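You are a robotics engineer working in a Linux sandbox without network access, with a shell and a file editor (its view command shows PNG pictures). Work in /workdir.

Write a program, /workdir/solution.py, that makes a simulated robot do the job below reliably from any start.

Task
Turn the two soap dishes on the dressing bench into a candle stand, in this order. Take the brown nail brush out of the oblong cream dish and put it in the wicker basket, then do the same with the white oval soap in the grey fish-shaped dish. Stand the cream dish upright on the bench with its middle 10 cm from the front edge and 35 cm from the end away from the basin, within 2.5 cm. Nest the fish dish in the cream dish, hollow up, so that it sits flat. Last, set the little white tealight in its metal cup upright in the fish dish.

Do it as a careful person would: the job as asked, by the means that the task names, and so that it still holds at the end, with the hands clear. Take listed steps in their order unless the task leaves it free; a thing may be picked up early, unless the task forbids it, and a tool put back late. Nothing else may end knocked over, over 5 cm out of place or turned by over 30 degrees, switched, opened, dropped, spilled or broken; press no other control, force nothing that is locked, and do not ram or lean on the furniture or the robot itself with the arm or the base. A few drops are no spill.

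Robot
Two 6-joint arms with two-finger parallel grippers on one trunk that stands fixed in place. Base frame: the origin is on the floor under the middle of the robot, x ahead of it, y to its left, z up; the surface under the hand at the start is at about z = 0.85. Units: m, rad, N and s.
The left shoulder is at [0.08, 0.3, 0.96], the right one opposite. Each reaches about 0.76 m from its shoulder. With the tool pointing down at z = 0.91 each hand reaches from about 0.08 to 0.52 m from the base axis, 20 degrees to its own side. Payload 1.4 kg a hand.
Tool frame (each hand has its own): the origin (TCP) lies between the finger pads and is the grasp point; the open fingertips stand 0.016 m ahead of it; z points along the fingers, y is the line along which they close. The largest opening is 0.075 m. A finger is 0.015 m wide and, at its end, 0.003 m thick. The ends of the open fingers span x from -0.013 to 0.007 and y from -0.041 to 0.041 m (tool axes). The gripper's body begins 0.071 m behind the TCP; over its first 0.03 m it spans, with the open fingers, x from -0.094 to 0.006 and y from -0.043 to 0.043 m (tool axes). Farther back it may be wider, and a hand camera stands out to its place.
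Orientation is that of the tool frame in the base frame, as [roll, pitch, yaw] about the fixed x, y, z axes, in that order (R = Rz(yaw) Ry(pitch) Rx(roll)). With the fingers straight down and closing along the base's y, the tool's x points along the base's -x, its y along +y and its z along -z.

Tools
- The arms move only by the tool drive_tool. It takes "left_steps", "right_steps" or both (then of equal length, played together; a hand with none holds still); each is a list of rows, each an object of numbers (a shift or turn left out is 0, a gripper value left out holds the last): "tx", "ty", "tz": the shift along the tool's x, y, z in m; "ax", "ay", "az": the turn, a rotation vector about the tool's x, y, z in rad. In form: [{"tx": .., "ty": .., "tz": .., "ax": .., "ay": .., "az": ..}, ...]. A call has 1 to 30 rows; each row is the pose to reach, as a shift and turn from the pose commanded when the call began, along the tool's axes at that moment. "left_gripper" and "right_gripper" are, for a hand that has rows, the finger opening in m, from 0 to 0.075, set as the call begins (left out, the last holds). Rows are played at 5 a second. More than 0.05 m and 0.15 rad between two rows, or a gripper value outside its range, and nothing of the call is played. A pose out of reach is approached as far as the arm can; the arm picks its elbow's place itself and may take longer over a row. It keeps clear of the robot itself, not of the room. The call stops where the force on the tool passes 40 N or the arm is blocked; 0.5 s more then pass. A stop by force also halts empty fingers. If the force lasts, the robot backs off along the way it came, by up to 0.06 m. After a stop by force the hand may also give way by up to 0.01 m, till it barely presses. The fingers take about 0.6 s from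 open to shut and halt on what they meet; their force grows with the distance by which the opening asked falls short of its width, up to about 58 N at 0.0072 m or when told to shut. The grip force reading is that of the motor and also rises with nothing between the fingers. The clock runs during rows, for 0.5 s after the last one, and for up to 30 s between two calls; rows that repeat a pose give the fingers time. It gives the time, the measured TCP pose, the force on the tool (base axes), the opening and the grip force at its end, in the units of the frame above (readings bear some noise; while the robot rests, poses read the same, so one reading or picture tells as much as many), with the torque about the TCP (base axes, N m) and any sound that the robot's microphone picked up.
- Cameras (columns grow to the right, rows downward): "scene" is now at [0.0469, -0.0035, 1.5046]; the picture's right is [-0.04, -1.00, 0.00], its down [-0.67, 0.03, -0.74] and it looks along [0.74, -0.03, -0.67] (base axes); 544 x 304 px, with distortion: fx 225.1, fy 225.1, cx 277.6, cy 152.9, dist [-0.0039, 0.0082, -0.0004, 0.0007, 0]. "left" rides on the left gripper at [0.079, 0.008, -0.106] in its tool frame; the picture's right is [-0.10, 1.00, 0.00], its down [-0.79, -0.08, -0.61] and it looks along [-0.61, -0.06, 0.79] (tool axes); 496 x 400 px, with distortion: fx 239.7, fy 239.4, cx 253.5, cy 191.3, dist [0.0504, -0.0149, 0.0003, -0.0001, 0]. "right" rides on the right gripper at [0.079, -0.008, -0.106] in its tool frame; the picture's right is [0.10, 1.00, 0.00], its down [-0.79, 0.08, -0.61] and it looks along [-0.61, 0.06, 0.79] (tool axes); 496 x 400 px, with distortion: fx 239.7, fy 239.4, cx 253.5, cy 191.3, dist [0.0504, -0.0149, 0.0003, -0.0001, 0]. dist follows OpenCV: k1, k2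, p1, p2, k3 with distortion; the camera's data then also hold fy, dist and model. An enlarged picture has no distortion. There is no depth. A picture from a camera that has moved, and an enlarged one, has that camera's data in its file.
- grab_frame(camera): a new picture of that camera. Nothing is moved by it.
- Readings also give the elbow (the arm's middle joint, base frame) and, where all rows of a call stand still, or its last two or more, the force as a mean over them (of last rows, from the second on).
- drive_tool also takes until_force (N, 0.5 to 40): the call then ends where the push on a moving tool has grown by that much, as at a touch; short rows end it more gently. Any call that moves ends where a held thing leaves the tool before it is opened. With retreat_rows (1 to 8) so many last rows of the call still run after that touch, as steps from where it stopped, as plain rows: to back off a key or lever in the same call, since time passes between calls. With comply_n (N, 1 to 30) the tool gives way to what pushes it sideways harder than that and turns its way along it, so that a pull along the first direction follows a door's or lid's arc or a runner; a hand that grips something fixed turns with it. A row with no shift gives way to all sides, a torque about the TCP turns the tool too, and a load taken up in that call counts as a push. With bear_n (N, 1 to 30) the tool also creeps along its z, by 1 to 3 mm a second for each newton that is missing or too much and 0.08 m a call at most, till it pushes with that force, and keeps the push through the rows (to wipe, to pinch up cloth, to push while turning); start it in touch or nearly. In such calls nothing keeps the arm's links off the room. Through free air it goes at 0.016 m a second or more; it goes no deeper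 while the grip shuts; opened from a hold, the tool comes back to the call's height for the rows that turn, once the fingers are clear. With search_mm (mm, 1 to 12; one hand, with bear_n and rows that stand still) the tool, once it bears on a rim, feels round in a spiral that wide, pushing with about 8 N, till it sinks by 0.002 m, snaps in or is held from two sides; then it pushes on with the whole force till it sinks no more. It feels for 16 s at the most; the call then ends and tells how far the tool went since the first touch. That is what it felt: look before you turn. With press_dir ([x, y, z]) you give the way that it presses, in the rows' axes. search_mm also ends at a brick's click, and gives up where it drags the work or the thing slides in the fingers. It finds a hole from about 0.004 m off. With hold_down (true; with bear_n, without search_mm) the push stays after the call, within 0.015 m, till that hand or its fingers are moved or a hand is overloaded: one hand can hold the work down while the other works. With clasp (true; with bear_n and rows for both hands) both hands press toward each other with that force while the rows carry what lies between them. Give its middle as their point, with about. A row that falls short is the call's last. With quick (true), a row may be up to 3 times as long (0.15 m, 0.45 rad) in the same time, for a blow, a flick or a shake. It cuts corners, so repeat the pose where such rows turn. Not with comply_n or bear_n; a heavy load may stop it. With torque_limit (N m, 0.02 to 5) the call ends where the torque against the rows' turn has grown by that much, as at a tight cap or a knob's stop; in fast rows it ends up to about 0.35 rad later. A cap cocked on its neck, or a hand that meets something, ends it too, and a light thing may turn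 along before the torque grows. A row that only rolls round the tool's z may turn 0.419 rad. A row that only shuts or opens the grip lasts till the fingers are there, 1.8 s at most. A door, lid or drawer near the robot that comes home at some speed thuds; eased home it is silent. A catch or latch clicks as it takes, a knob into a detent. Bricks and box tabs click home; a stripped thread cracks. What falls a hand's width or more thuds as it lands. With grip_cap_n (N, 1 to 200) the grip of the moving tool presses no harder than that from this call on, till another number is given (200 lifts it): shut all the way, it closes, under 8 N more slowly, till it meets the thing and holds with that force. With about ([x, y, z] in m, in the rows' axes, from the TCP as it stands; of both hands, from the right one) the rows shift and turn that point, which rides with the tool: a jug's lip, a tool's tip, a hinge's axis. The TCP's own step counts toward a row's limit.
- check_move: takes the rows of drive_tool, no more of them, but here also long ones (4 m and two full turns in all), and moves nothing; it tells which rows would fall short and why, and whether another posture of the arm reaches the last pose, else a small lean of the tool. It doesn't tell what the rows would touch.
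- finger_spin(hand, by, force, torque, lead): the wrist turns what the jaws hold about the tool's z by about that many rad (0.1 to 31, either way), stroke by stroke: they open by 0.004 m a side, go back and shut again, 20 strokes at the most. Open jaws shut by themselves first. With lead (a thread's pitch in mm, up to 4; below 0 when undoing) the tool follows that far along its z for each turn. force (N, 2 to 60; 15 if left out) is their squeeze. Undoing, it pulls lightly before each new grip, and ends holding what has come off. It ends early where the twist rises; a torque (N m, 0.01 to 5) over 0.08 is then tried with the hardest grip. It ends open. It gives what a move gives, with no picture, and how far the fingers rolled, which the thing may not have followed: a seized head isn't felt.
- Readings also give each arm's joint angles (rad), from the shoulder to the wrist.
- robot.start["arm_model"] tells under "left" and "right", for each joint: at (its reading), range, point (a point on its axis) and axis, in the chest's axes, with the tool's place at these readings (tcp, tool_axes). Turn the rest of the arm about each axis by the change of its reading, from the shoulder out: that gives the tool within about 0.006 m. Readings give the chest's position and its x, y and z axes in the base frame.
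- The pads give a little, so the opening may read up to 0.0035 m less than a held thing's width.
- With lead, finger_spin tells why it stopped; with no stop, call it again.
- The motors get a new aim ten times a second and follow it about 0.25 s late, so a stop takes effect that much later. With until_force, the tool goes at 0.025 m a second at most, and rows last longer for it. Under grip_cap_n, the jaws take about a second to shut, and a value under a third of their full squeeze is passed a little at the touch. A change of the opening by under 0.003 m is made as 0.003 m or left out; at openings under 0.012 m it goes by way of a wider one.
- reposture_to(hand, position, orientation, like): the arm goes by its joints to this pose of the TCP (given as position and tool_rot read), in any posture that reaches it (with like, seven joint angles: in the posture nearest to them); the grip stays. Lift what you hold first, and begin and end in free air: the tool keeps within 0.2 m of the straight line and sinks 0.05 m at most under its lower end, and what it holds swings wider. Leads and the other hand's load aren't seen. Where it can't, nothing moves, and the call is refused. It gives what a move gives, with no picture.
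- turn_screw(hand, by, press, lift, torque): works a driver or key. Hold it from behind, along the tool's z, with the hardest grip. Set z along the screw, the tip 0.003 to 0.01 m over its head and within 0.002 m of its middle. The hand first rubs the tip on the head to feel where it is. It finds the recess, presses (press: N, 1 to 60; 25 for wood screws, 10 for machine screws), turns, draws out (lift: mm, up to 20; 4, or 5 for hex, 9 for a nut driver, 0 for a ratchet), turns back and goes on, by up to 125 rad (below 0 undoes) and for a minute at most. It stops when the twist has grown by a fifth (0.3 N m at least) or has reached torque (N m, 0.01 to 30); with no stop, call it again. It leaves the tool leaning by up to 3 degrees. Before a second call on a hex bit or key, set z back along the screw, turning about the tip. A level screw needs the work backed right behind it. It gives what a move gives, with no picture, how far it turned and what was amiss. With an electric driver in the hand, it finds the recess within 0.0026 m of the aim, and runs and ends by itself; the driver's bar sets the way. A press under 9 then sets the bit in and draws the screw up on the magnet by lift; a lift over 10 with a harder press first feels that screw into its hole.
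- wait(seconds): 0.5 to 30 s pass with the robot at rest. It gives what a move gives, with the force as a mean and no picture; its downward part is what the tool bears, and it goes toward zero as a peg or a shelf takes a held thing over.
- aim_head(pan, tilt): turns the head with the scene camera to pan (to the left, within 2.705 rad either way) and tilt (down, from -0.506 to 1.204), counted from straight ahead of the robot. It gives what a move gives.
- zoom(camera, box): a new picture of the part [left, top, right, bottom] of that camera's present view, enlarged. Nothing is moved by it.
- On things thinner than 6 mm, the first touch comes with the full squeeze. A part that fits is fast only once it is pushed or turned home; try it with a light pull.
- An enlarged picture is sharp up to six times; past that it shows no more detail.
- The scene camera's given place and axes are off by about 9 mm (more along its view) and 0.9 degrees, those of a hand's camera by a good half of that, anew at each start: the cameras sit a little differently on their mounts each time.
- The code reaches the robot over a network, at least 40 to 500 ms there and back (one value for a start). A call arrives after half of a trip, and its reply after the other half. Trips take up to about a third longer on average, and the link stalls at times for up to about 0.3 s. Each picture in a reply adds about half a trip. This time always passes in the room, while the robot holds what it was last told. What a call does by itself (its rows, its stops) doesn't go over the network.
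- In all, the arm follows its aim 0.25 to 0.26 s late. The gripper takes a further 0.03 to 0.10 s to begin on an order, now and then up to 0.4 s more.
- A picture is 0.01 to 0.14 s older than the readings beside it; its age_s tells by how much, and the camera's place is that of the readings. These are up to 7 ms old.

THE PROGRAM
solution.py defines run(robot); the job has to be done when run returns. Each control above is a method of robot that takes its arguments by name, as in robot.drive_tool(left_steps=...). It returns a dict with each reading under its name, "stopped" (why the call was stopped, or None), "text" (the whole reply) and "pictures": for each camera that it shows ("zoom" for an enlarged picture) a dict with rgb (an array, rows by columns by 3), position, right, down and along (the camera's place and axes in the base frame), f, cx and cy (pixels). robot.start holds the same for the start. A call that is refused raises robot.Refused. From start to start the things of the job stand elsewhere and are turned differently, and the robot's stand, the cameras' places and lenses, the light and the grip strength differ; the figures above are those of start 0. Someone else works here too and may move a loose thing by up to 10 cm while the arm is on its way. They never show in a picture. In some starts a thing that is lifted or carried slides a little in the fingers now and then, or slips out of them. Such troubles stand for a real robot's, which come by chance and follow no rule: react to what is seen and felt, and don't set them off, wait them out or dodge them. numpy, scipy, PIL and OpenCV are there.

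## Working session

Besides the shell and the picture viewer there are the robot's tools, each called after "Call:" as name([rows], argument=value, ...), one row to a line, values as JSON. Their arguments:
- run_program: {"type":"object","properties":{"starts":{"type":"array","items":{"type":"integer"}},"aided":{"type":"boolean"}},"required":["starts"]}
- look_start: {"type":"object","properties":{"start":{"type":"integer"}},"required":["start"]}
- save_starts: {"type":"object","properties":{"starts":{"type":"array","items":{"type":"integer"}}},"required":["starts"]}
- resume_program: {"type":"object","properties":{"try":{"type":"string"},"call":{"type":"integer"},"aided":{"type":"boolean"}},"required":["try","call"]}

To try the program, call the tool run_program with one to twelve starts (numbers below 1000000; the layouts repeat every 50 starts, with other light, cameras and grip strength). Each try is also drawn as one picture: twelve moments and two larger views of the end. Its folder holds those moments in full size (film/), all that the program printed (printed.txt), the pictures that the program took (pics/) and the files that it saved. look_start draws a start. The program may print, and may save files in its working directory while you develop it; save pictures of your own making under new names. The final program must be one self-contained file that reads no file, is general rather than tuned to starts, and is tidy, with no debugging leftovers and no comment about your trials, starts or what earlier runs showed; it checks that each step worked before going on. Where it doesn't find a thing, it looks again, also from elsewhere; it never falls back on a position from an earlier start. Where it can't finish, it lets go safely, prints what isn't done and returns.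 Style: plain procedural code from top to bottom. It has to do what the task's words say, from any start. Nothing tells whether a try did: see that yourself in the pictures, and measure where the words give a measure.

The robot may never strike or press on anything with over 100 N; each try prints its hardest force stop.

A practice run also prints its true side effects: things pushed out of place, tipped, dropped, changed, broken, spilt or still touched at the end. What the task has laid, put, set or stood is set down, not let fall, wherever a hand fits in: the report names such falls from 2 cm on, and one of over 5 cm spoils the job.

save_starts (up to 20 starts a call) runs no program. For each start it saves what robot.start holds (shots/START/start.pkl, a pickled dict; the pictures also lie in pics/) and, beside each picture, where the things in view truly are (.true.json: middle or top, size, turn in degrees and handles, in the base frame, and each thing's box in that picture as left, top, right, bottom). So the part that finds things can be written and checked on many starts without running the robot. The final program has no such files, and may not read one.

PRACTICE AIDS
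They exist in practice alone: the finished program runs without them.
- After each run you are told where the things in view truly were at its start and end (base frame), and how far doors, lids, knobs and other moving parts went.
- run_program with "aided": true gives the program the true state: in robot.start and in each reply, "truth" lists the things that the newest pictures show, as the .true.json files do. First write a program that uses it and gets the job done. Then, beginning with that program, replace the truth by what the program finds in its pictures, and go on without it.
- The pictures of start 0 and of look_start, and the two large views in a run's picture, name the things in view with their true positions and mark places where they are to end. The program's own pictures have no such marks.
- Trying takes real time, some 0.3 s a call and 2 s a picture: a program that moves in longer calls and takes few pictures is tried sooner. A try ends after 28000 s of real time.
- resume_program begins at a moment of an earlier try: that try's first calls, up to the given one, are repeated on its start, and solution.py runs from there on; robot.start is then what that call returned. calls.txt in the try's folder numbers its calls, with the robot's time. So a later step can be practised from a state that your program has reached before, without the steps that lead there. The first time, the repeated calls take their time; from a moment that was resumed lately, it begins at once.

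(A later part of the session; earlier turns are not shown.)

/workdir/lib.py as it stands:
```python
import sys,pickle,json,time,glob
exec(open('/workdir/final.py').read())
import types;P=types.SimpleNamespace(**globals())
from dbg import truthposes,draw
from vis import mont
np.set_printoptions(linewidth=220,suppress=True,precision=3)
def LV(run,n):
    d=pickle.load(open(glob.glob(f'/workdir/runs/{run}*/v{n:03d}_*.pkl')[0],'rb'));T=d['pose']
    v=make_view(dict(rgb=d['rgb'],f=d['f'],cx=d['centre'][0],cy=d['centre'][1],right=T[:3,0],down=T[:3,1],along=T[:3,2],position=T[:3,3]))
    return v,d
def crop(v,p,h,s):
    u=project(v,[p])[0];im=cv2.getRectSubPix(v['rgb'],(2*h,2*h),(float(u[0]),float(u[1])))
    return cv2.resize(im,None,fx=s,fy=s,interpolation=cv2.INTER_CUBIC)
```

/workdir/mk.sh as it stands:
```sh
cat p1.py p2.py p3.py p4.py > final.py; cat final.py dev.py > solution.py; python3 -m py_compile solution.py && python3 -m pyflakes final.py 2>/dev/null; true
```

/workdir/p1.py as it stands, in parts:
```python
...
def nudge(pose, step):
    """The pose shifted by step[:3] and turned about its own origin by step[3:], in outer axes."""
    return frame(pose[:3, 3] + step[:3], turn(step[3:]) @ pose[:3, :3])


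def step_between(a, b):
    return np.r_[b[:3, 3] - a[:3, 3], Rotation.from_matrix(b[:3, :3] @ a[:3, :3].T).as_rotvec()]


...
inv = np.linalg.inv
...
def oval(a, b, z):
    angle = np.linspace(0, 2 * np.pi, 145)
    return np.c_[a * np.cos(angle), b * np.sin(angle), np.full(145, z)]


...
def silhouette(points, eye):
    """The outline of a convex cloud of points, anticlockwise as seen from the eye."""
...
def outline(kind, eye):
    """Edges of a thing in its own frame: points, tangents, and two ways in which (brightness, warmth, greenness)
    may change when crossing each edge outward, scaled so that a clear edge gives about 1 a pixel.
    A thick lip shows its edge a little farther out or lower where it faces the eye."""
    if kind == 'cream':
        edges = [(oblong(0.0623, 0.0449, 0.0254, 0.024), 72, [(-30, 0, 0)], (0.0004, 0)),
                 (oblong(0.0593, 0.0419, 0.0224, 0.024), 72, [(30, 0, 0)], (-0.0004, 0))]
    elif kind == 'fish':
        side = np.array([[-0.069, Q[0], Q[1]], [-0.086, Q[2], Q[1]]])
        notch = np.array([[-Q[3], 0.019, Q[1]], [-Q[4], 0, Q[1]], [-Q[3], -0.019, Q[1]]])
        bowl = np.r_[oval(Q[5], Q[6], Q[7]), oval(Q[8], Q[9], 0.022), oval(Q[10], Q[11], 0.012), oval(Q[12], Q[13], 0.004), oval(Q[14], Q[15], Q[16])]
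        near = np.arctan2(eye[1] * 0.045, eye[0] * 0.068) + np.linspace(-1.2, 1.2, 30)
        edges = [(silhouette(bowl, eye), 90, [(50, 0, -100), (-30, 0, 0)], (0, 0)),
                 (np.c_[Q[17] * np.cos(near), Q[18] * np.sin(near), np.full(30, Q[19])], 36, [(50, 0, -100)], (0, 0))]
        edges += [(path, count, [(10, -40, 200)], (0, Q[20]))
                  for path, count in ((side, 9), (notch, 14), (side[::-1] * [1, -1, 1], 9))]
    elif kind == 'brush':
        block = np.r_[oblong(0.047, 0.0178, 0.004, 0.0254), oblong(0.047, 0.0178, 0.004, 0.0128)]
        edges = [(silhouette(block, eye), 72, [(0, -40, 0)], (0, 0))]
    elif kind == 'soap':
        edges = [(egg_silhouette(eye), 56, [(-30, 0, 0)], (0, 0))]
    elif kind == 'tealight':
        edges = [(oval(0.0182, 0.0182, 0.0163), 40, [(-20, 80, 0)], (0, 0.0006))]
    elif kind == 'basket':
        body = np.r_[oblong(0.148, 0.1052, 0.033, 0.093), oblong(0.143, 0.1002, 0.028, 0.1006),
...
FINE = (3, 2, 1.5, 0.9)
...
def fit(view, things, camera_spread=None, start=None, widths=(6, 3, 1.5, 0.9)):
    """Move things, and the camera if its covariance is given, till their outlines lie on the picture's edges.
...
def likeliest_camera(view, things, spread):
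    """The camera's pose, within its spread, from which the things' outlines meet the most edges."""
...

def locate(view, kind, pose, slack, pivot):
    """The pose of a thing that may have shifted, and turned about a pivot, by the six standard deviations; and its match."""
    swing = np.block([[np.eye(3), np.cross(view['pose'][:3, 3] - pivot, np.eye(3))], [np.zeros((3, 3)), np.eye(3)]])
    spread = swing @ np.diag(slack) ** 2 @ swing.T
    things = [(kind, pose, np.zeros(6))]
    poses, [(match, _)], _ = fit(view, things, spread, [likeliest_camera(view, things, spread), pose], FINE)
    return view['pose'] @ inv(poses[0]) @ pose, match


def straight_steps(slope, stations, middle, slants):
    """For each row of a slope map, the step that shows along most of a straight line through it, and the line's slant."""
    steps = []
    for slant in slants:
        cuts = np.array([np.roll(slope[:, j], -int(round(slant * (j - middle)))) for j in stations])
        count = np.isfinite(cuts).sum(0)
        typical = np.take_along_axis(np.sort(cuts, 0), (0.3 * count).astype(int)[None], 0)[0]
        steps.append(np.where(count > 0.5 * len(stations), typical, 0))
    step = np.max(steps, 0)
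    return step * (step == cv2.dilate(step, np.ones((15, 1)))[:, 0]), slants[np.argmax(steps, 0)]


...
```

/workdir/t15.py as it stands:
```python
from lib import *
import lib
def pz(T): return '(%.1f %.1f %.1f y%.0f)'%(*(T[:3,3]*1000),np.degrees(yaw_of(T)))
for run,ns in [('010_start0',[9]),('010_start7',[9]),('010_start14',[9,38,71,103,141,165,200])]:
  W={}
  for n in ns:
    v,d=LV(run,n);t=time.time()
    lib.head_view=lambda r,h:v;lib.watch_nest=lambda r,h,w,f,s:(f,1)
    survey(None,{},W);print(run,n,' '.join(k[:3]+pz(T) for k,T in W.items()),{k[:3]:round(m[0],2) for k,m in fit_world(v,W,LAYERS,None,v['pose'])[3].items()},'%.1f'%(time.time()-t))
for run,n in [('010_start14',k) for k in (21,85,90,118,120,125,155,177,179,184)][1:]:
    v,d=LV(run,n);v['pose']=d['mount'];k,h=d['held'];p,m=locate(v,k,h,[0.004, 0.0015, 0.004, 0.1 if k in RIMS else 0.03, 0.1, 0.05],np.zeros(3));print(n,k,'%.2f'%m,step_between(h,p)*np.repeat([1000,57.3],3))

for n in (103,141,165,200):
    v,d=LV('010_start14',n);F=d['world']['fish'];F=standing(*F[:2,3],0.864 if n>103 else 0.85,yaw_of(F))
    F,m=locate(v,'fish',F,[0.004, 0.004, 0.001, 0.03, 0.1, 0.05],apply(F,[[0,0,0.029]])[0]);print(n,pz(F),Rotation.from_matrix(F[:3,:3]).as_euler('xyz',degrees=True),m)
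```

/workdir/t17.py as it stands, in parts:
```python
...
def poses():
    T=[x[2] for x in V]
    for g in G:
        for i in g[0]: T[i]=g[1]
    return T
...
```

View /workdir/pics/m.png

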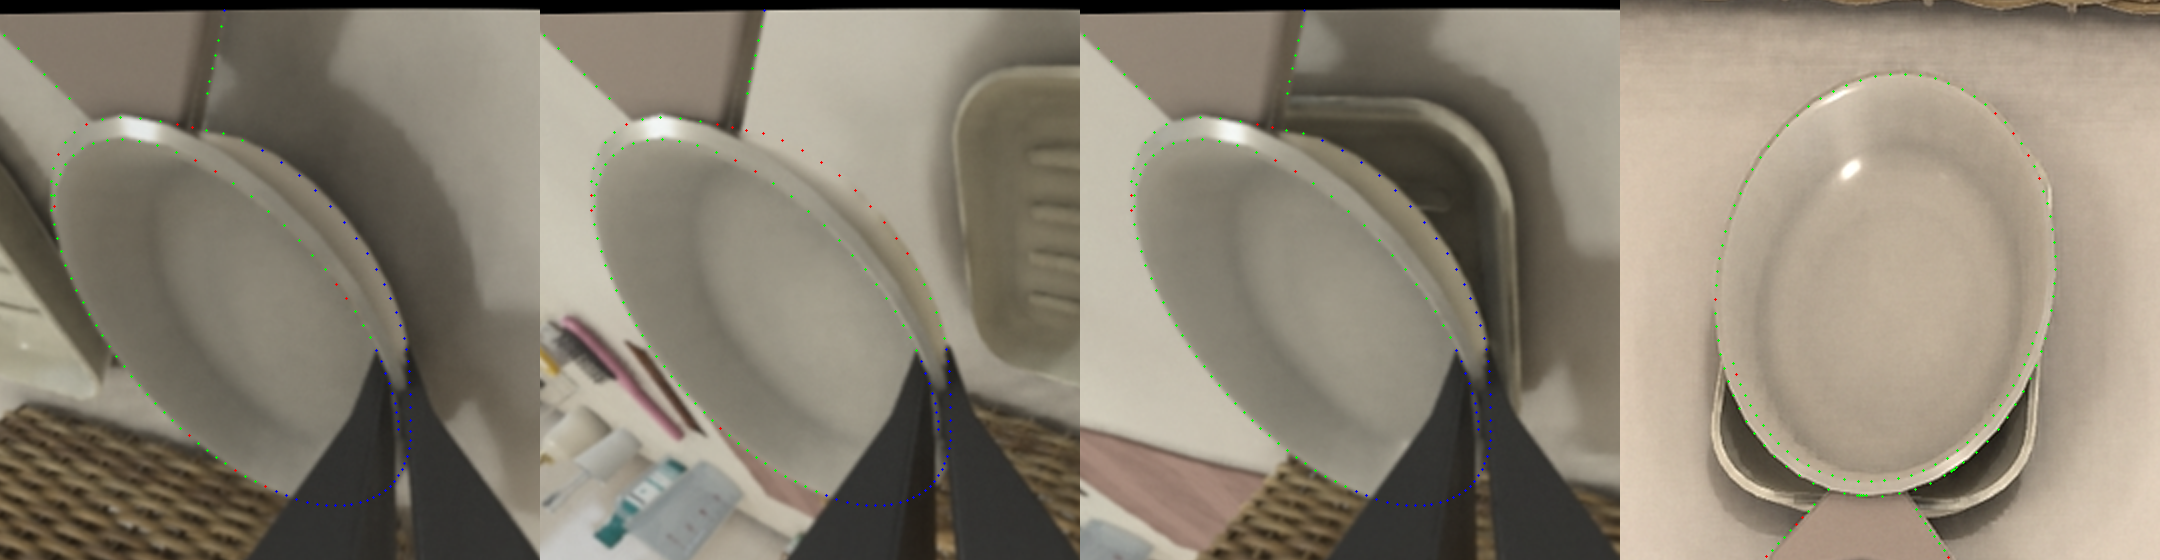

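```bash
cd /workdir; python3 - <<'EOF'
import re
s=open('p1.py').read()
s=re.sub(r'Q=\[.*\]\n','',s)
a=s.index("        side = np.array([[-0.069");b=s.index("    elif kind == 'brush':")
s=s[:a]+'''        side = np.array([[-0.069, 0.0126, 0.0239], [-0.086, 0.0247, 0.0239]])
        notch = np.array([[-0.0894, 0.019, 0.0239], [-0.0847, 0, 0.0239], [-0.0894, -0.019, 0.0239]])
        bowl = np.r_[oval(0.0667, 0.0445, 0.0295), oval(0.068, 0.0465, 0.0282), oval(0.0648, 0.0445, 0.022),
                     oval(0.06, 0.0412, 0.012), oval(0.054, 0.0338, 0.004)]
        near = np.arctan2(eye[1] * 0.045, eye[0] * 0.068) + np.linspace(-1.2, 1.2, 30)
        edges = [(silhouette(bowl, eye), 90, [(50, 0, -100), (-30, 0, 0)], (0, 0)),
                 (np.c_[0.0653 * np.cos(near), 0.044 * np.sin(near), np.full(30, 0.0307)], 36, [(50, 0, -100)], (0, 0))]
        edges += [(path, count, [(10, -40, 200)], (0, -0.0023))
                  for path, count in ((side, 9), (notch, 14), (side[::-1] * [1, -1, 1], 9))]
'''+s[b:]
a=s.index("def locate(");b=s.index("def straight_steps(")
s=s[:a]+'''def locate(view, kind, pose, slack, pivot):
    """The pose of a thing that may have shifted, and turned about a pivot, by the six standard deviations; and its match."""
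    swing = np.block([[np.eye(3), np.cross(view['pose'][:3, 3] - pivot, np.eye(3))], [np.zeros((3, 3)), np.eye(3)]]) * slack
    things, found = [(kind, pose, np.zeros(6))], []
    starts = [nudge(view['pose'], swing @ draw) for draw in np.random.default_rng(3).normal(0, 0.4, (8, 6))]
    for start in [view['pose'], likeliest_camera(view, things, swing @ swing.T)] + starts:
        poses, [(match, _)], _ = fit(view, things, swing @ swing.T, [start, pose], FINE)
        surprise = np.sum(np.linalg.solve(swing, step_between(view['pose'], poses[0])) ** 2)
        found.append((match - 0.006 * surprise, match, view['pose'] @ inv(poses[0]) @ pose))
    return max(found, key=lambda hit: hit[0])[:0:-1]


'''+s[b:]
open('p1.py','w').write(s)
EOF
sh mk.sh; export OMP_NUM_THREADS=1; python3 t15.py | sed 's/np.float64//g' | tail -14; python3 t13.py 2>&1 | head -0
```

```text
010_start14 200 bas(602.1 89.6 850.0 y88) fis(388.6 65.4 864.0 y-0) soa(567.4 52.4 858.0 y5) tea(392.9 63.8 868.0 y0) cre(388.6 65.8 850.0 y-1) {'bas': (0.82), 'fis': (0.71), 'tea': (0.75), 'cre': (0.68)} 1.2
85 cream 0.68 [ 0.042 -0.115 -0.203  0.083  0.007  0.024]
90 cream 0.69 [ 0.028 -0.066 -0.153  0.073 -0.008  0.017]
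118 fish 0.72 [-0.331 -1.269 -1.841  1.564 -1.085  0.542]
120 fish 0.73 [-0.01   1.442 -3.573 -0.485 -1.229 -0.096]
125 fish 0.82 [ 0.284  0.333 -1.587  0.081 -0.335  0.158]
155 tealight 0.68 [-1.119  0.311 -0.958  0.048 -0.984 -0.098]
177 tealight 0.82 [-0.399  0.386  0.049  0.347  3.003 -0.485]
179 tealight 0.83 [ 2.615 -0.157  3.201 -0.172 -2.112  0.067]
184 tealight 0.78 [ 2.113 -0.214  0.56  -0.307 -2.566  0.163]
103 (399.4 201.1 849.7 y0) [1.575 1.108 0.391] 0.8343099896819695
141 (391.6 66.2 862.9 y-2) [ 2.347 -2.767 -2.104] 0.7440899881113224
165 (391.6 66.2 862.9 y-2) [ 2.159 -2.823 -1.914] 0.7371651415193589
200 (391.9 66.3 863.0 y-2) [ 1.826 -3.097 -2.016] 0.7413648945550344
```

Call:
run_program(starts=[0,7], aided=true)

```text
start 0: the program ran to its end; ended at 646 s after 313 calls; force stops 0; side effects: none; picture: runs/017_start0/film.png
truly, at the start (base frame, m): worn nail brush middle [0.51, -0.08, 0.876], turned 180.0 degrees; guest basket top [0.7, 0.06, 0.858], turned -90.0 degrees; guest soap middle [0.51, 0.2, 0.871], turned -180.0 degrees; soap dish middle [0.51, -0.08, 0.862], turned 180.0 degrees; dressing bench top top [0.79, -0.36, 0.85], turned -180.0 degrees; fish soap dish middle [0.499, 0.2, 0.865], turned 180.0 degrees; soap dish top [0.51, -0.08, 0.86], turned 180.0 degrees; tealight middle [0.523, -0.244, 0.858], turned 121.0 degrees; spa dish top [0.51, 0.2, 0.854], turned 180.0 degrees; bench top left drawer middle [0.624, 0.171, 0.634], slid to 0.0 (shut 0.0, open 0.43); guest basket middle [0.7, 0.06, 0.9], turned -90.0 degrees; comb middle [0.79, -0.49, 0.852], turned 174.0 degrees; face cloth middle [0.839, -0.266, 0.853], its own corners [[0.997, -0.111, 0.853], [0.695, -0.108, 0.853], [0.687, -0.412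, 0.853], [0.989, -0.414, 0.853]], 100% lying open; linen cupboard left door middle [0.434, -0.205, 0.449], turned to 0.0 degrees (shut 0.0, open 100.0)
truly, at the end (base frame, m): worn nail brush middle [0.741, 0.107, 0.871], turned 144.0 degrees; guest basket top [0.731, 0.056, 0.858], turned -113.0 degrees; guest soap middle [0.746, 0.029, 0.875], turned 110.0 degrees; soap dish middle [0.498, 0.064, 0.862], turned 176.0 degrees; dressing bench top top [0.79, -0.36, 0.85], turned -180.0 degrees; fish soap dish middle [0.493, 0.063, 0.877], turned 177.0 degrees; soap dish top [0.498, 0.064, 0.86], turned 176.0 degrees; tealight middle [0.504, 0.059, 0.876], turned -163.0 degrees; spa dish top [0.505, 0.063, 0.867], turned 177.0 degrees; towel warmer switch middle [0.528, 0.63, 0.834], turned to -7.0 degrees (shut -7.0, open 7.0)
truly, parts that move: bench top left drawer slides from 0 (shut) to 430 (open) mm: 0 at the start, 0 to 0 on the way, 0 at the end; linen cupboard left door turns from 0 (shut) to 100 (open) degrees: 0 at the start, 0 to 0 on the way, 0 at the end; towel warmer switch turns from -7 (shut) to 7 (open) degrees: -7 at the start, -7 to -7 on the way, -7 at the end; towel warmer door turns from 0 (shut) to 110 (open) degrees: 0 at the start, 0 to 0 on the way, 0 at the end
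not done: []

start 7: the program ran to its end; ended at 515 s after 283 calls; force stops 0; side effects: none; picture: runs/017_start7/film.png
truly, at the start (base frame, m): worn nail brush middle [0.46, -0.03, 0.876], turned 180.0 degrees; guest basket top [0.692, 0.108, 0.858], turned -91.0 degrees; guest soap middle [0.46, 0.25, 0.871], turned -180.0 degrees; soap dish middle [0.46, -0.03, 0.862], turned 180.0 degrees; dressing bench top top [0.74, -0.31, 0.85], turned -180.0 degrees; fish soap dish middle [0.449, 0.25, 0.865], turned 180.0 degrees; soap dish top [0.46, -0.03, 0.86], turned 180.0 degrees; tealight middle [0.424, -0.148, 0.858], turned -129.0 degrees; spa dish top [0.46, 0.25, 0.854], turned 180.0 degrees; comb middle [0.74, -0.44, 0.852], turned 174.0 degrees; bench top left drawer middle [0.574, 0.221, 0.634], slid to 0.0 (shut 0.0, open 0.43); face cloth middle [0.789, -0.216, 0.853], its own corners [[0.947, -0.061, 0.853], [0.645, -0.058, 0.853], [0.637, -0.362, 0.853], [0.939, -0.364, 0.853]], 100% lying open; hairbrush middle [0.75, -0.541, 0.87], turned -168.0 degrees; guest basket middle [0.692, 0.108, 0.9], turned -91.0 degrees
truly, at the end (base frame, m): worn nail brush middle [0.724, 0.167, 0.871], turned 84.0 degrees; guest basket top [0.692, 0.107, 0.858], turned -91.0 degrees; guest soap middle [0.739, 0.051, 0.875], turned -87.0 degrees; soap dish middle [0.446, 0.111, 0.862], turned 179.0 degrees; dressing bench top top [0.74, -0.31, 0.85], turned -180.0 degrees; fish soap dish middle [0.435, 0.112, 0.88], turned 179.0 degrees; soap dish top [0.446, 0.111, 0.86], turned 179.0 degrees; tealight middle [0.447, 0.117, 0.877], turned -170.0 degrees; spa dish top [0.446, 0.112, 0.869], turned 179.0 degrees
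truly, parts that move: bench top left drawer slides from 0 (shut) to 430 (open) mm: 0 at the start, 0 to 0 on the way, 0 at the end; towel warmer switch turns from -7 (shut) to 7 (open) degrees: -7 at the start, -7 to -7 on the way, -7 at the end; towel warmer door turns from 0 (shut) to 110 (open) degrees: 0 at the start, 0 to 0 on the way, 0 at the end; linen cupboard left door turns from 0 (shut) to 100 (open) degrees: 0 at the start, 0 to 0 on the way, 0 at the end
not done: []
```

```bash
cd /workdir; cut -c1-200 runs/017_start0/log.txt | sed 's/^\[\([0-9]*\) [0-9]*\/[0-9]*\]/\1/'
```

```text
9 survey bas(700.7 38.8 850.0 y89) cre(507.8 -101.0 850.0 y-1) fis(508.5 181.7 850.0 y-1) bru(510.9 -100.8 861.5 y-1) soa(509.3 181.7 854.0 y-2) tea(520.8 -269.7 850.0 y0)
9     cre [0.51, -0.08, 0.862] y180.0 t0 | fis [0.499, 0.2, 0.865] y180.0 t0 | bru [0.51, -0.08, 0.876] y180.0 t0 | soa [0.51, 0.2, 0.871] y-180.0 t0 | tea [0.523, -0.244, 0.858] y121.0 t0
13 look left tcp (461.8 -93.8 961.6 y-146 l152.3) corr [ -8.9  -2.3 -11.6   2.4   2.    3.2] bas 0.73/1 cre 0.82/0 fis 0.20/0 bru 0.72/0 tea 0.92/1 ben 0.18/0
18 look left tcp (491.1 -89.4 913.0 y179 l135.9) corr [ 3.1 -1.2  2.1 -0.5 -0.6 -0.3] bas 0.57/2 cre 0.63/1 bru 0.60/2 tea 0.91/1
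19 down left True (489.4 -89.0 885.9 y179 l136.4) miss [ 0.7  0.2  0.2 -0.1 -0.   0.2] lag [-2.2 -0.8 -3.8] F [-2.1, 3.3, 0.3]
20 shut 0.0353 28.0
21 PICK brush True 0.0353
22 look left tcp (490.1 -88.1 903.3 y179 l136.3) corr [-0.4 -0.8 -0.2 -0.  -0.3 -0.3] bas 0.64/0 cre 0.54/0 tea 0.95/1
22     held 0.69 [ 0.8  0.5 -1.4 -0.6 -0.9 -0.2] (499.1 -87.6 879.4 y-0 l1.1) brush true [0.509, -0.079, 0.893] yaw -180.0 tilt 0 foot 0.879
26 look left tcp (661.2 111.2 1003.6 y-167 l130.1) corr [-4.  -2.9  1.8 -0.9  0.4 -0.2] bas 0.73/1
26     held 0.68 [ 3.7  0.6  2.3 -0.4 -0.1 -0.4] (671.6 106.6 976.7 y2 l13.1) brush true [0.68, 0.12, 0.989] yaw -178.0 tilt 13 foot 0.968
31 look left tcp (661.1 98.1 898.0 y-179 l134.5) corr [-1.6  2.8 -5.   0.1  0.1  0. ] bas 0.30/0
31     held 0.48 [0. 0. 0. 0. 0. 0.] (669.9 98.0 870.2 y-0 l3.4) brush true [0.682, 0.107, 0.888] yaw 180.0 tilt 3 foot 0.873
35 down left True (666.3 107.8 894.5 y-172 l135.5) miss [ 1.4 -0.8  9.7 -0.3 -0.9  0. ] lag [1.7 1.5 1.1] F [-2.8, 2.0, -0.8]
35 PUT True 0.0353
46 survey bas(690.6 47.6 850.0 y89) cre(498.3 -88.6 850.0 y-1) fis(503.1 190.8 850.0 y0) soa(503.0 190.8 854.0 y-2) tea(508.4 -253.4 850.0 y0) ben(395.6 402.0 850.0 y-1) bru(676.2 103.5 858.
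46     cre [0.51, -0.08, 0.862] y180.0 t0 | fis [0.499, 0.2, 0.865] y180.0 t0 | bru [0.689, 0.111, 0.871] y167.0 t0 | soa [0.51, 0.2, 0.871] y-180.0 t0 | tea [0.523, -0.244, 0.858] y121.0 t0
46   grasp right soap 254.46 tilt 63
49 look left tcp (511.3 202.8 983.9 y-180 l154.9) corr [ 6.8 -2.1  6.6 -0.  -0.3  0.2] bas 0.74/0 fis 0.68/2 soa 0.98/0
55 look left tcp (498.3 191.6 900.4 y179 l164.2) corr [ 1.8  1.2  1.   0.4 -0.2  0.2] bas 0.71/1 fis 0.73/1 soa 0.98/1
59 down left True (498.1 191.3 877.6 y179 l163.9) miss [-2.2  1.1 -0.9  0.2  0.1 -0.1] lag [-0.  -1.9 -2.6] F [-4.7, 1.1, -0.8]
60 shut 0.0451 17.5
61 PICK soap True 0.0451
62 look left tcp (495.7 191.3 892.2 y178 l164.8) corr [ 0.3 -0.7  0.1  0.1 -0.1 -0.1] bas 0.71/0 fis 0.73/0
62     held 0.83 [ 2.1 -0.5  7.9 -0.2 15.1  0.6] (499.6 190.8 860.3 y-2 l16.0) soap true [0.509, 0.2, 0.885] yaw -180.0 tilt 1 foot 0.868
66 look left tcp (702.0 22.8 1002.6 y80 l119.2) corr [-4.8 -6.1 -2.8 -0.3  0.6 -0.3] bas 0.72/1 tea 0.61/0
66     held 0.37 [0. 0. 0. 0. 0. 0.] (726.8 13.3 984.5 y-75 l48.1) soap true [0.718, 0.033, 1.001] yaw 99.0 tilt 53 foot 0.962
70 look left tcp (656.3 4.8 908.4 y-166 l128.9) corr [-7.3  1.5 -4.6  0.4  0.3 -0.1] bas 0.29/0
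70     held 0.31 [0. 0. 0. 0. 0. 0.] (676.7 -3.8 885.2 y1 l23.6) soap true [0.684, 0.016, 0.913] yaw -167.0 tilt 37 foot 0.876
74 down left True (704.9 28.3 896.3 y82 l124.4) miss [-2.3  1.  -4.3  0.7  0.8 -0.2] lag [ 3.3 -1.2 15.5] F [4.2, -2.2, -1.0]
74 PUT True 0.0451
85   find basket True 0.77 (721.4 42.7 850.0 y66 l0.0)
85 survey bas(721.4 42.7 850.0 y66) cre(498.4 -88.6 850.0 y-1) fis(503.0 190.6 850.0 y-2) tea(508.4 -253.4 850.0 y-0) ben(395.6 402.0 850.0 y-1) bru(729.2 98.8 858.0 y-21) soa(742.4 2.8 858.
85     cre [0.51, -0.08, 0.862] y180.0 t0 | fis [0.499, 0.2, 0.865] y180.0 t0 | bru [0.741, 0.107, 0.871] y144.0 t0 | soa [0.746, 0.029, 0.875] y110.0 t21 | tea [0.523, -0.244, 0.858] y121.0
87 look right tcp (448.2 -140.4 962.5 y158 l155.7) corr [-13.  -13.2   4.3   2.2   1.   -1.6] bas 0.74/2 cre 0.73/1 fis 0.75/0 tea 0.39/0 ben 0.59/0
92 look right tcp (493.9 -140.9 898.3 y174 l156.5) corr [-0.5  0.7 -1.6 -0.  -0.   0.3] bas 0.77/1 cre 0.62/0 tea 0.89/1
93 down right True (495.1 -133.9 877.2 y175 l157.0) miss [-0.2 -0.8 -0.1 -0.2  0.1  0.3] lag [-0.8  0.5 -6.1] F [-2.8, -2.1, 0.3]
94 shut 0.0035 35.2
95 PICK cream True 0.0035
96 look right tcp (492.6 -135.9 886.2 y175 l158.3) corr [-0.   0.4 -1.  -0.1 -0.   0.1] bas 0.77/0 tea 0.92/0
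96     held 0.64 [ 0.1 -0.6 -1.2  0.7 -0.5  0.1] (494.9 -92.7 859.5 y-1 l1.5) cream true [0.506, -0.083, 0.872] yaw -180.0 tilt 2 foot 0.858
101 look right tcp (484.5 5.2 888.5 y172 l158.1) corr [-0.3 -1.2 -2.3 -0.9  0.1 -0.1] bas 0.71/0 fis 0.78/1
101     held 0.62 [-0.1 -0.1  0.1  0.1 -0.1 -0.1] (489.7 48.0 861.4 y-4 l1.6) cream true [0.499, 0.057, 0.873] yaw 177.0 tilt 2 foot 0.859
105 down right True (484.5 6.9 877.8 y171 l156.8) miss [ 0.1  0.  -0.9  0.2 -0.2 -0. ] lag [-0.7  2.2 11.9] F [5.7, 4.2, -1.3]
105 PUT True 0.0035
115 survey bas(721.4 42.6 850.0 y66) fis(503.2 190.7 850.0 y-1) tea(508.4 -253.3 850.0 y0) ben(395.6 402.0 850.0 y-1) bru(729.2 98.8 858.0 y-21) soa(742.4 2.8 858.0 y-98) cre(489.1 51.6 850.
115     cre [0.499, 0.06, 0.862] y177.0 t0 | fis [0.499, 0.2, 0.865] y180.0 t0 | bru [0.741, 0.107, 0.871] y144.0 t0 | soa [0.746, 0.029, 0.875] y110.0 t21 | tea [0.523, -0.244, 0.858] y121.
118 look left tcp (498.3 272.4 953.5 y173 l170.1) corr [ 5.  -0.5  1.2 -0.4 -0.4 -0.2] bas 0.73/1 fis 0.78/1 cre 0.65/1
122 look left tcp (501.3 239.8 908.9 y-180 l160.3) corr [ 0.8 -3.   2.4  0.3 -0.1  0. ] bas 0.68/1 fis 0.80/0 cre 0.59/0
125 down left True (500.5 235.2 882.7 y180 l159.8) miss [-0.4 -0.3 -0.7  0.1  0.4 -0. ] lag [ 2.4 -2.7  7.2] F [-1.7, 1.8, -2.3]
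126 shut 0.0035 35.1
127 PICK fish True 0.0035
128 look left tcp (501.2 237.2 895.7 y-180 l160.4) corr [ 1.4  0.7  0.2  0.2 -0.2  0. ] bas 0.78/0 cre 0.58/0
128     held 0.80 [ 1.9 -1.5  0.8  1.9  0.7  1.1] (500.9 191.6 862.3 y-2 l1.2) fish true [0.498, 0.202, 0.877] yaw 180.0 tilt 1 foot 0.862
133 look left tcp (491.0 99.2 922.7 y177 l162.2) corr [ 0.4  2.8 -1.   0.  -0.  -0.1] bas 0.77/1 tea 0.56/0 cre 0.52/1
133     held 0.84 [ 0.2  1.3 -2.1 -0.8 -0.1  0. ] (488.3 56.6 889.4 y-5 l1.5) fish true [0.487, 0.066, 0.904] yaw 177.0 tilt 1 foot 0.888
138 look left tcp (492.9 93.1 902.3 y177 l161.2) corr [ 0.6 -0.5  0.2 -0.1 -0.  -0. ] bas 0.72/1 cre 0.22/0
138     held 0.82 [ 0.  -0.1 -0.2  0.   0.1 -0. ] (490.4 50.0 869.9 y-5 l0.5) fish true [0.489, 0.06, 0.884] yaw 177.0 tilt 0 foot 0.869
139   watch 0.71 was [ 0.9 -1.5 19.9] [ 0.5 -0.1 -0.3] now [-0.1 -1.1 19.9] [ 0.7  0.7 -0.2] true [ 1. -1. 20.] t0 y0.0
144 down left True (492.6 94.6 900.9 y177 l160.4) miss [-0.4  0.  -0.5 -0.2  0.1 -0.1] lag [ 1.6 -2.2 11.5] F [-0.4, -1.2, -3.3]
145   watch 0.74 was [-0.5 -0.2 18.7] [-0.2  0.1 -0.4] now [-1.5 -2.7 18.7] [ 0.   0.2 -0.9] true [-1. -3. 19.] t1 y0.0
150 down left True (492.8 97.5 897.7 y178 l160.1) miss [ 1.8  0.8  2.8 -0.  -0.6 -0. ] lag [ 1.3 -0.6  8.1] F [-4.9, 0.8, -4.0]
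151   watch 0.72 was [ 2.3  0.7 18.8] [ 0.  -0.6 -0.1] now [ 2.8  0.1 18.9] [ 0.  -0.8 -0.4] true [ 3.  1. 19.] t2 y1.0
156 down left True (491.9 98.2 897.6 y179 l160.2) miss [-0.2  0.  -1.1  0.2 -0.  -0. ] lag [-0.3 -0.9 10.9] F [2.1, -0.6, -1.3]
156 PUT True 0.0035
168   watch 0.72 was [ 0.4  1.2 14. ] [0.  0.  3.5] now [ 5.1  0.8 13.4] [ 1.2 -4.   0.7] true [ 6.  1. 13.] t6 y1.0
168 survey bas(721.4 42.6 850.0 y66) tea(508.4 -253.4 850.0 y0) ben(395.6 402.0 850.0 y-1) bru(729.2 98.8 858.0 y-21) soa(742.4 2.8 858.0 y-98) cre(489.3 51.7 850.0 y-4) fis(494.4 52.4 863.4
168     cre [0.499, 0.06, 0.862] y177.0 t0 | fis [0.494, 0.062, 0.877] y178.0 t6 | bru [0.741, 0.107, 0.871] y144.0 t0 | soa [0.746, 0.029, 0.875] y110.0 t21 | tea [0.523, -0.244, 0.858] y12
172 look left tcp (472.9 41.0 985.0 y-174 l144.9) corr [-0.2  1.2  2.2 -0.  -0.1 -0.2] bas 0.65/0 tea 0.92/0 cre 0.63/1 fis 0.64/1
178 look left tcp (495.4 100.4 928.9 y177 l159.7) corr [-0.6 -2.6  0.2  0.   0.1 -0.2] bas 0.68/1 tea 0.96/0 cre 0.59/0 fis 0.80/1
182 down left True (494.2 96.7 896.8 y177 l160.3) miss [ 0.2 -0.6  0.1  0.1  0.2 -0.1] lag [-0.8  0.2 -5.3] F [-5.3, 2.1, -1.7]
183 shut 0.0035 35.3
184 PICK fish True 0.0035
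185 look left tcp (493.9 97.9 910.7 y177 l161.2) corr [ 1.1  0.6 -0.4  0.1  0.   0.2] bas 0.75/1 cre 0.33/0
185     held 0.80 [ 0.8 -0.4 -3.7  1.2 -1.4  0.9] (494.3 55.4 880.2 y-4 l5.5) fish true [0.492, 0.066, 0.893] yaw 178.0 tilt 6 foot 0.87
188 look left tcp (488.6 95.5 919.7 y177 l161.7) corr [-1.9 -0.7 -0.9  0.  -0.2 -0.1] bas 0.75/0 tea 0.96/1 ben 0.24/0 cre 0.62/1
188     held 0.85 [0.1 0.  0.  0.  0.  0.2] (486.4 53.0 889.2 y-4 l0.7) fish true [0.485, 0.063, 0.903] yaw 178.0 tilt 1 foot 0.887
193 look left tcp (491.8 94.8 897.2 y177 l161.8) corr [ 0.5 -0.4  0.4  0.1 -0.1  0. ] bas 0.70/0 ben 0.05/0 cre 0.23/0
193     held 0.84 [-0.2 -0.1 -0.1 -0.  -0.2  0. ] (489.3 52.4 866.8 y-4 l0.7) fish true [0.488, 0.062, 0.88] yaw 178.0 tilt 0 foot 0.865
194   watch 0.72 was [ 0.2 -1.5 16.8] [0.7 0.2 0.3] now [-0.9 -1.2 16.8] [0.9 0.5 0.1] true [ 1. -1. 16.] t0 y2.0
199 down left True (492.6 96.5 898.8 y177 l160.9) miss [ 3.  -0.1  6.9 -0.6 -1.2 -0.1] lag [-1.4 -1.5  3.8] F [2.1, -1.4, -0.2]
200   watch 0.76 was [ 3.5 -0.3 26.3] [-0.5 -1.2  0.2] now [ 3.1 -1.  26.3] [-0.5 -0.9  0.1] true [ 5. -1. 25.] t2 y1.0
205 down left True (493.0 97.1 895.8 y177 l160.9) miss [ 0.2 -0.5 -0.7 -0.5 -0.2 -0. ] lag [-2.4  1.3  2.3] F [6.8, -1.3, 1.9]
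206   watch 0.75 was [ 0.3 -0.8 15.7] [-0.5 -0.2 -0.1] now [ 0.8 -0.5 15.8] [-0.6 -0.4  0.1] true [ 3. -1. 15.] t2 y1.0
209 down left True (492.6 96.8 895.7 y176 l161.0) miss [-0.2  0.4 -0.1 -0.1  0.2  0.1] lag [-1.2 -1.4  1.5] F [6.8, -1.5, 2.2]
209 PUT True 0.0035
221   watch 0.73 was [-0.4  0.8 14. ] [0.  0.  3.3] now [ 4.   0.4 13.5] [ 1.  -3.7  0.5] true [ 6.  1. 13.] t5 y1.0
221 survey bas(721.4 42.6 850.0 y66) tea(508.4 -253.4 850.0 y0) ben(395.6 402.0 850.0 y-1) bru(729.2 98.8 858.0 y-21) soa(742.4 2.8 858.0 y-98) cre(489.2 54.2 850.0 y-4) fis(493.2 54.6 863.5
221     cre [0.498, 0.063, 0.862] y177.0 t0 | fis [0.493, 0.064, 0.877] y178.0 t5 | bru [0.741, 0.107, 0.871] y144.0 t0 | soa [0.746, 0.029, 0.875] y110.0 t21 | tea [0.523, -0.244, 0.858] y1
225 look left tcp (474.7 41.7 977.8 y-172 l145.1) corr [ 1.1  2.1  0.7 -0.1 -0.  -0.1] bas 0.54/0 tea 0.91/0 cre 0.65/1 fis 0.67/0
231 look left tcp (493.2 106.0 918.8 y177 l160.4) corr [-0.8 -1.6 -1.2 -0.1  0.  -0.1] bas 0.71/0 tea 0.45/1 cre 0.64/1 fis 0.75/1
235 down left True (493.1 99.2 896.9 y176 l160.3) miss [ 0.4  0.1 -1.2 -0.  -0.2 -0. ] lag [ 0.1 -0.4 -2.7] F [-6.5, 1.6, -1.1]
236 shut 0.0035 34.9
237 PICK fish True 0.0035
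238 look left tcp (496.2 100.4 915.4 y176 l160.6) corr [ 1.3 -0.1  0.2  0.  -0.2 -0. ] bas 0.76/0 tea 0.71/0 cre 0.34/0
238     held 0.81 [ 2.8  0.2 -0.8  0.8 -0.8  1. ] (494.3 57.3 882.3 y-5 l5.0) fish true [0.492, 0.067, 0.895] yaw 177.0 tilt 5 foot 0.873
243 look left tcp (495.5 96.0 926.0 y177 l160.5) corr [-0.6  0.2 -0.9 -0.1 -0.2 -0.1] bas 0.75/0 tea 0.95/0 cre 0.60/0
243     held 0.85 [-0.2 -0.1  0.6 -0.1 -0.4  0. ] (492.9 52.2 892.9 y-4 l1.9) fish true [0.491, 0.062, 0.907] yaw 178.0 tilt 2 foot 0.889
248 look left tcp (492.3 99.3 899.3 y178 l161.3) corr [0.3 0.9 0.4 0.1 0.1 0.1] bas 0.68/1 cre 0.54/1
248     held 0.83 [ 0.  -0.  -0.2  0.1 -0.1 -0. ] (488.3 56.0 865.8 y-3 l1.0) fish true [0.487, 0.065, 0.88] yaw 178.0 tilt 1 foot 0.864
249   watch 0.73 was [-0.4  1.  15.8] [0.6 0.8 1.3] now [-1.3  0.7 15.9] [0.7 0.9 1.2] true [ 0.  1. 15.] t1 y2.0
254 down left True (494.0 98.9 901.8 y176 l160.7) miss [-0.4  0.1 -3.7 -0.5 -0.  -0.1] lag [-1.  -2.5  9.4] F [8.6, -2.1, 1.5]
255   watch 0.77 was [-0.5 -0.2 15.7] [-0.5 -0.1 -0.2] now [-0.6 -1.2 15.7] [-0.4 -0.3 -0.1] true [ 0. -2. 15.] t1 y1.0
260 down left True (494.2 100.0 898.7 y176 l160.5) miss [ 0.3 -0.6 -0.4 -0.1 -0.1  0. ] lag [-0.8  0.3  2. ] F [1.8, -1.0, 1.0]
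261   watch 0.77 was [ 0.3 -0.7 15.7] [-0.1 -0.1  0. ] now [ 0.4 -0.7 15.8] [-0.2 -0.4 -0. ] true [ 1. -1. 16.] t1 y1.0
265 down left True (494.4 100.0 898.6 y176 l160.6) miss [ 0.2 -0.3 -0.2 -0.2 -0.1 -0.1] lag [-2.9  1.6  2.3] F [5.1, -1.8, 1.1]
265 PUT True 0.0035
277   watch 0.73 was [ 0.9 -0.7 14. ] [0.  0.  1.6] now [ 5.6 -1.1 13.1] [ 0.7 -4.2 -0.2] true [ 7. -1. 13.] t6 y1.0
277 survey bas(721.4 42.6 850.0 y66) tea(508.4 -253.4 850.0 y0) ben(395.6 402.0 850.0 y-1) bru(729.2 98.8 858.0 y-21) soa(742.4 2.8 858.0 y-98) cre(488.5 55.1 850.0 y-5) fis(494.2 54.0 863.
277     cre [0.498, 0.064, 0.862] y176.0 t0 | fis [0.493, 0.063, 0.877] y177.0 t6 | bru [0.741, 0.107, 0.871] y144.0 t0 | soa [0.746, 0.029, 0.875] y110.0 t21 | tea [0.523, -0.244, 0.858] y
277   grasp left tealight 14.81 tilt 57
279 look right tcp (519.6 -248.0 958.3 y173 l148.5) corr [ 2.6  1.9  0.9  0.8 -0.6  0.3] bas 0.76/1 tea 0.86/1
284 look right tcp (500.9 -252.7 893.5 y-176 l151.9) corr [-1.9  0.4  2.4  0.1  0.   0.1] bas 0.47/0 tea 0.81/1
288 down right True (503.5 -253.0 866.6 y-176 l152.2) miss [ 0.5  0.4  1.9  0.2 -0.2 -0. ] lag [ -2.9  -1.9 -12.9] F [-1.1, 0.1, 5.5]
289 shut 0.0371 7.0
290 PICK tealight True 0.0371
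291 look right tcp (502.8 -252.1 876.0 y-176 l153.1) corr [ 0.2 -0.2 -1.2  0.   0.1  0. ] bas 0.59/0
291     held 0.69 [ 1.7 -0.6  1.6 -1.2 -0.5  2.1] (507.3 -252.3 857.1 y-1 l2.2) tealight true [0.52, -0.243, 0.866] yaw 121.0 tilt 1 foot 0.857
296 look right tcp (491.6 48.3 926.8 y-94 l150.2) corr [-0.7 -1.7 -2.8 -0.2  0.6 -0.3] bas 0.63/1 ben 0.76/0 cre 0.68/1 fis 0.75/1
296     held 0.74 [ 0.3  0.7 -0.7  0.7  2.1 -1.5] (494.3 52.5 908.7 y77 l6.1) tealight true [0.503, 0.06, 0.917] yaw -161.0 tilt 7 foot 0.905
301 look right tcp (491.7 49.3 887.7 y-95 l149.9) corr [-0.2  0.7 -1.4 -0.2 -0.1 -0.1] bas 0.63/1 ben 0.56/0 cre 0.60/0 fis 0.70/1
301     held 0.79 [-0.2 -0.2  0.6  0.3 -1.4 -0.5] (493.9 54.3 869.2 y79 l4.6) tealight true [0.503, 0.061, 0.878] yaw -159.0 tilt 5 foot 0.868
302 down right True (493.1 49.2 887.6 y-99 l150.1) miss [-0.9  0.2  0.4  0.2  0.5  0.6] lag [1.2 1.1 9.5] F [-0.8, 0.5, -1.5]
302 PUT True 0.0371
313   watch 0.75 was [ 5.9 -0.5 14. ] [0.  0.  0.1] now [ 6.  -1.4 12.7] [ 0.2 -4.2 -0.1] true [ 7. -1. 13.] t6 y1.0
313 survey bas(721.4 42.6 850.0 y66) ben(395.6 402.0 850.0 y-1) bru(729.2 98.8 858.0 y-21) soa(742.4 2.8 858.0 y-98) cre(488.6 55.0 850.0 y-5) fis(494.6 53.7 862.7 y-5 l4.2) tea(493.8 50.8 
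313     cre [0.498, 0.064, 0.862] y176.0 t0 | fis [0.493, 0.063, 0.877] y177.0 t6 | bru [0.741, 0.107, 0.871] y144.0 t0 | soa [0.746, 0.029, 0.875] y110.0 t21 | tea [0.504, 0.059, 0.876] y-
313 end 1353s real
```

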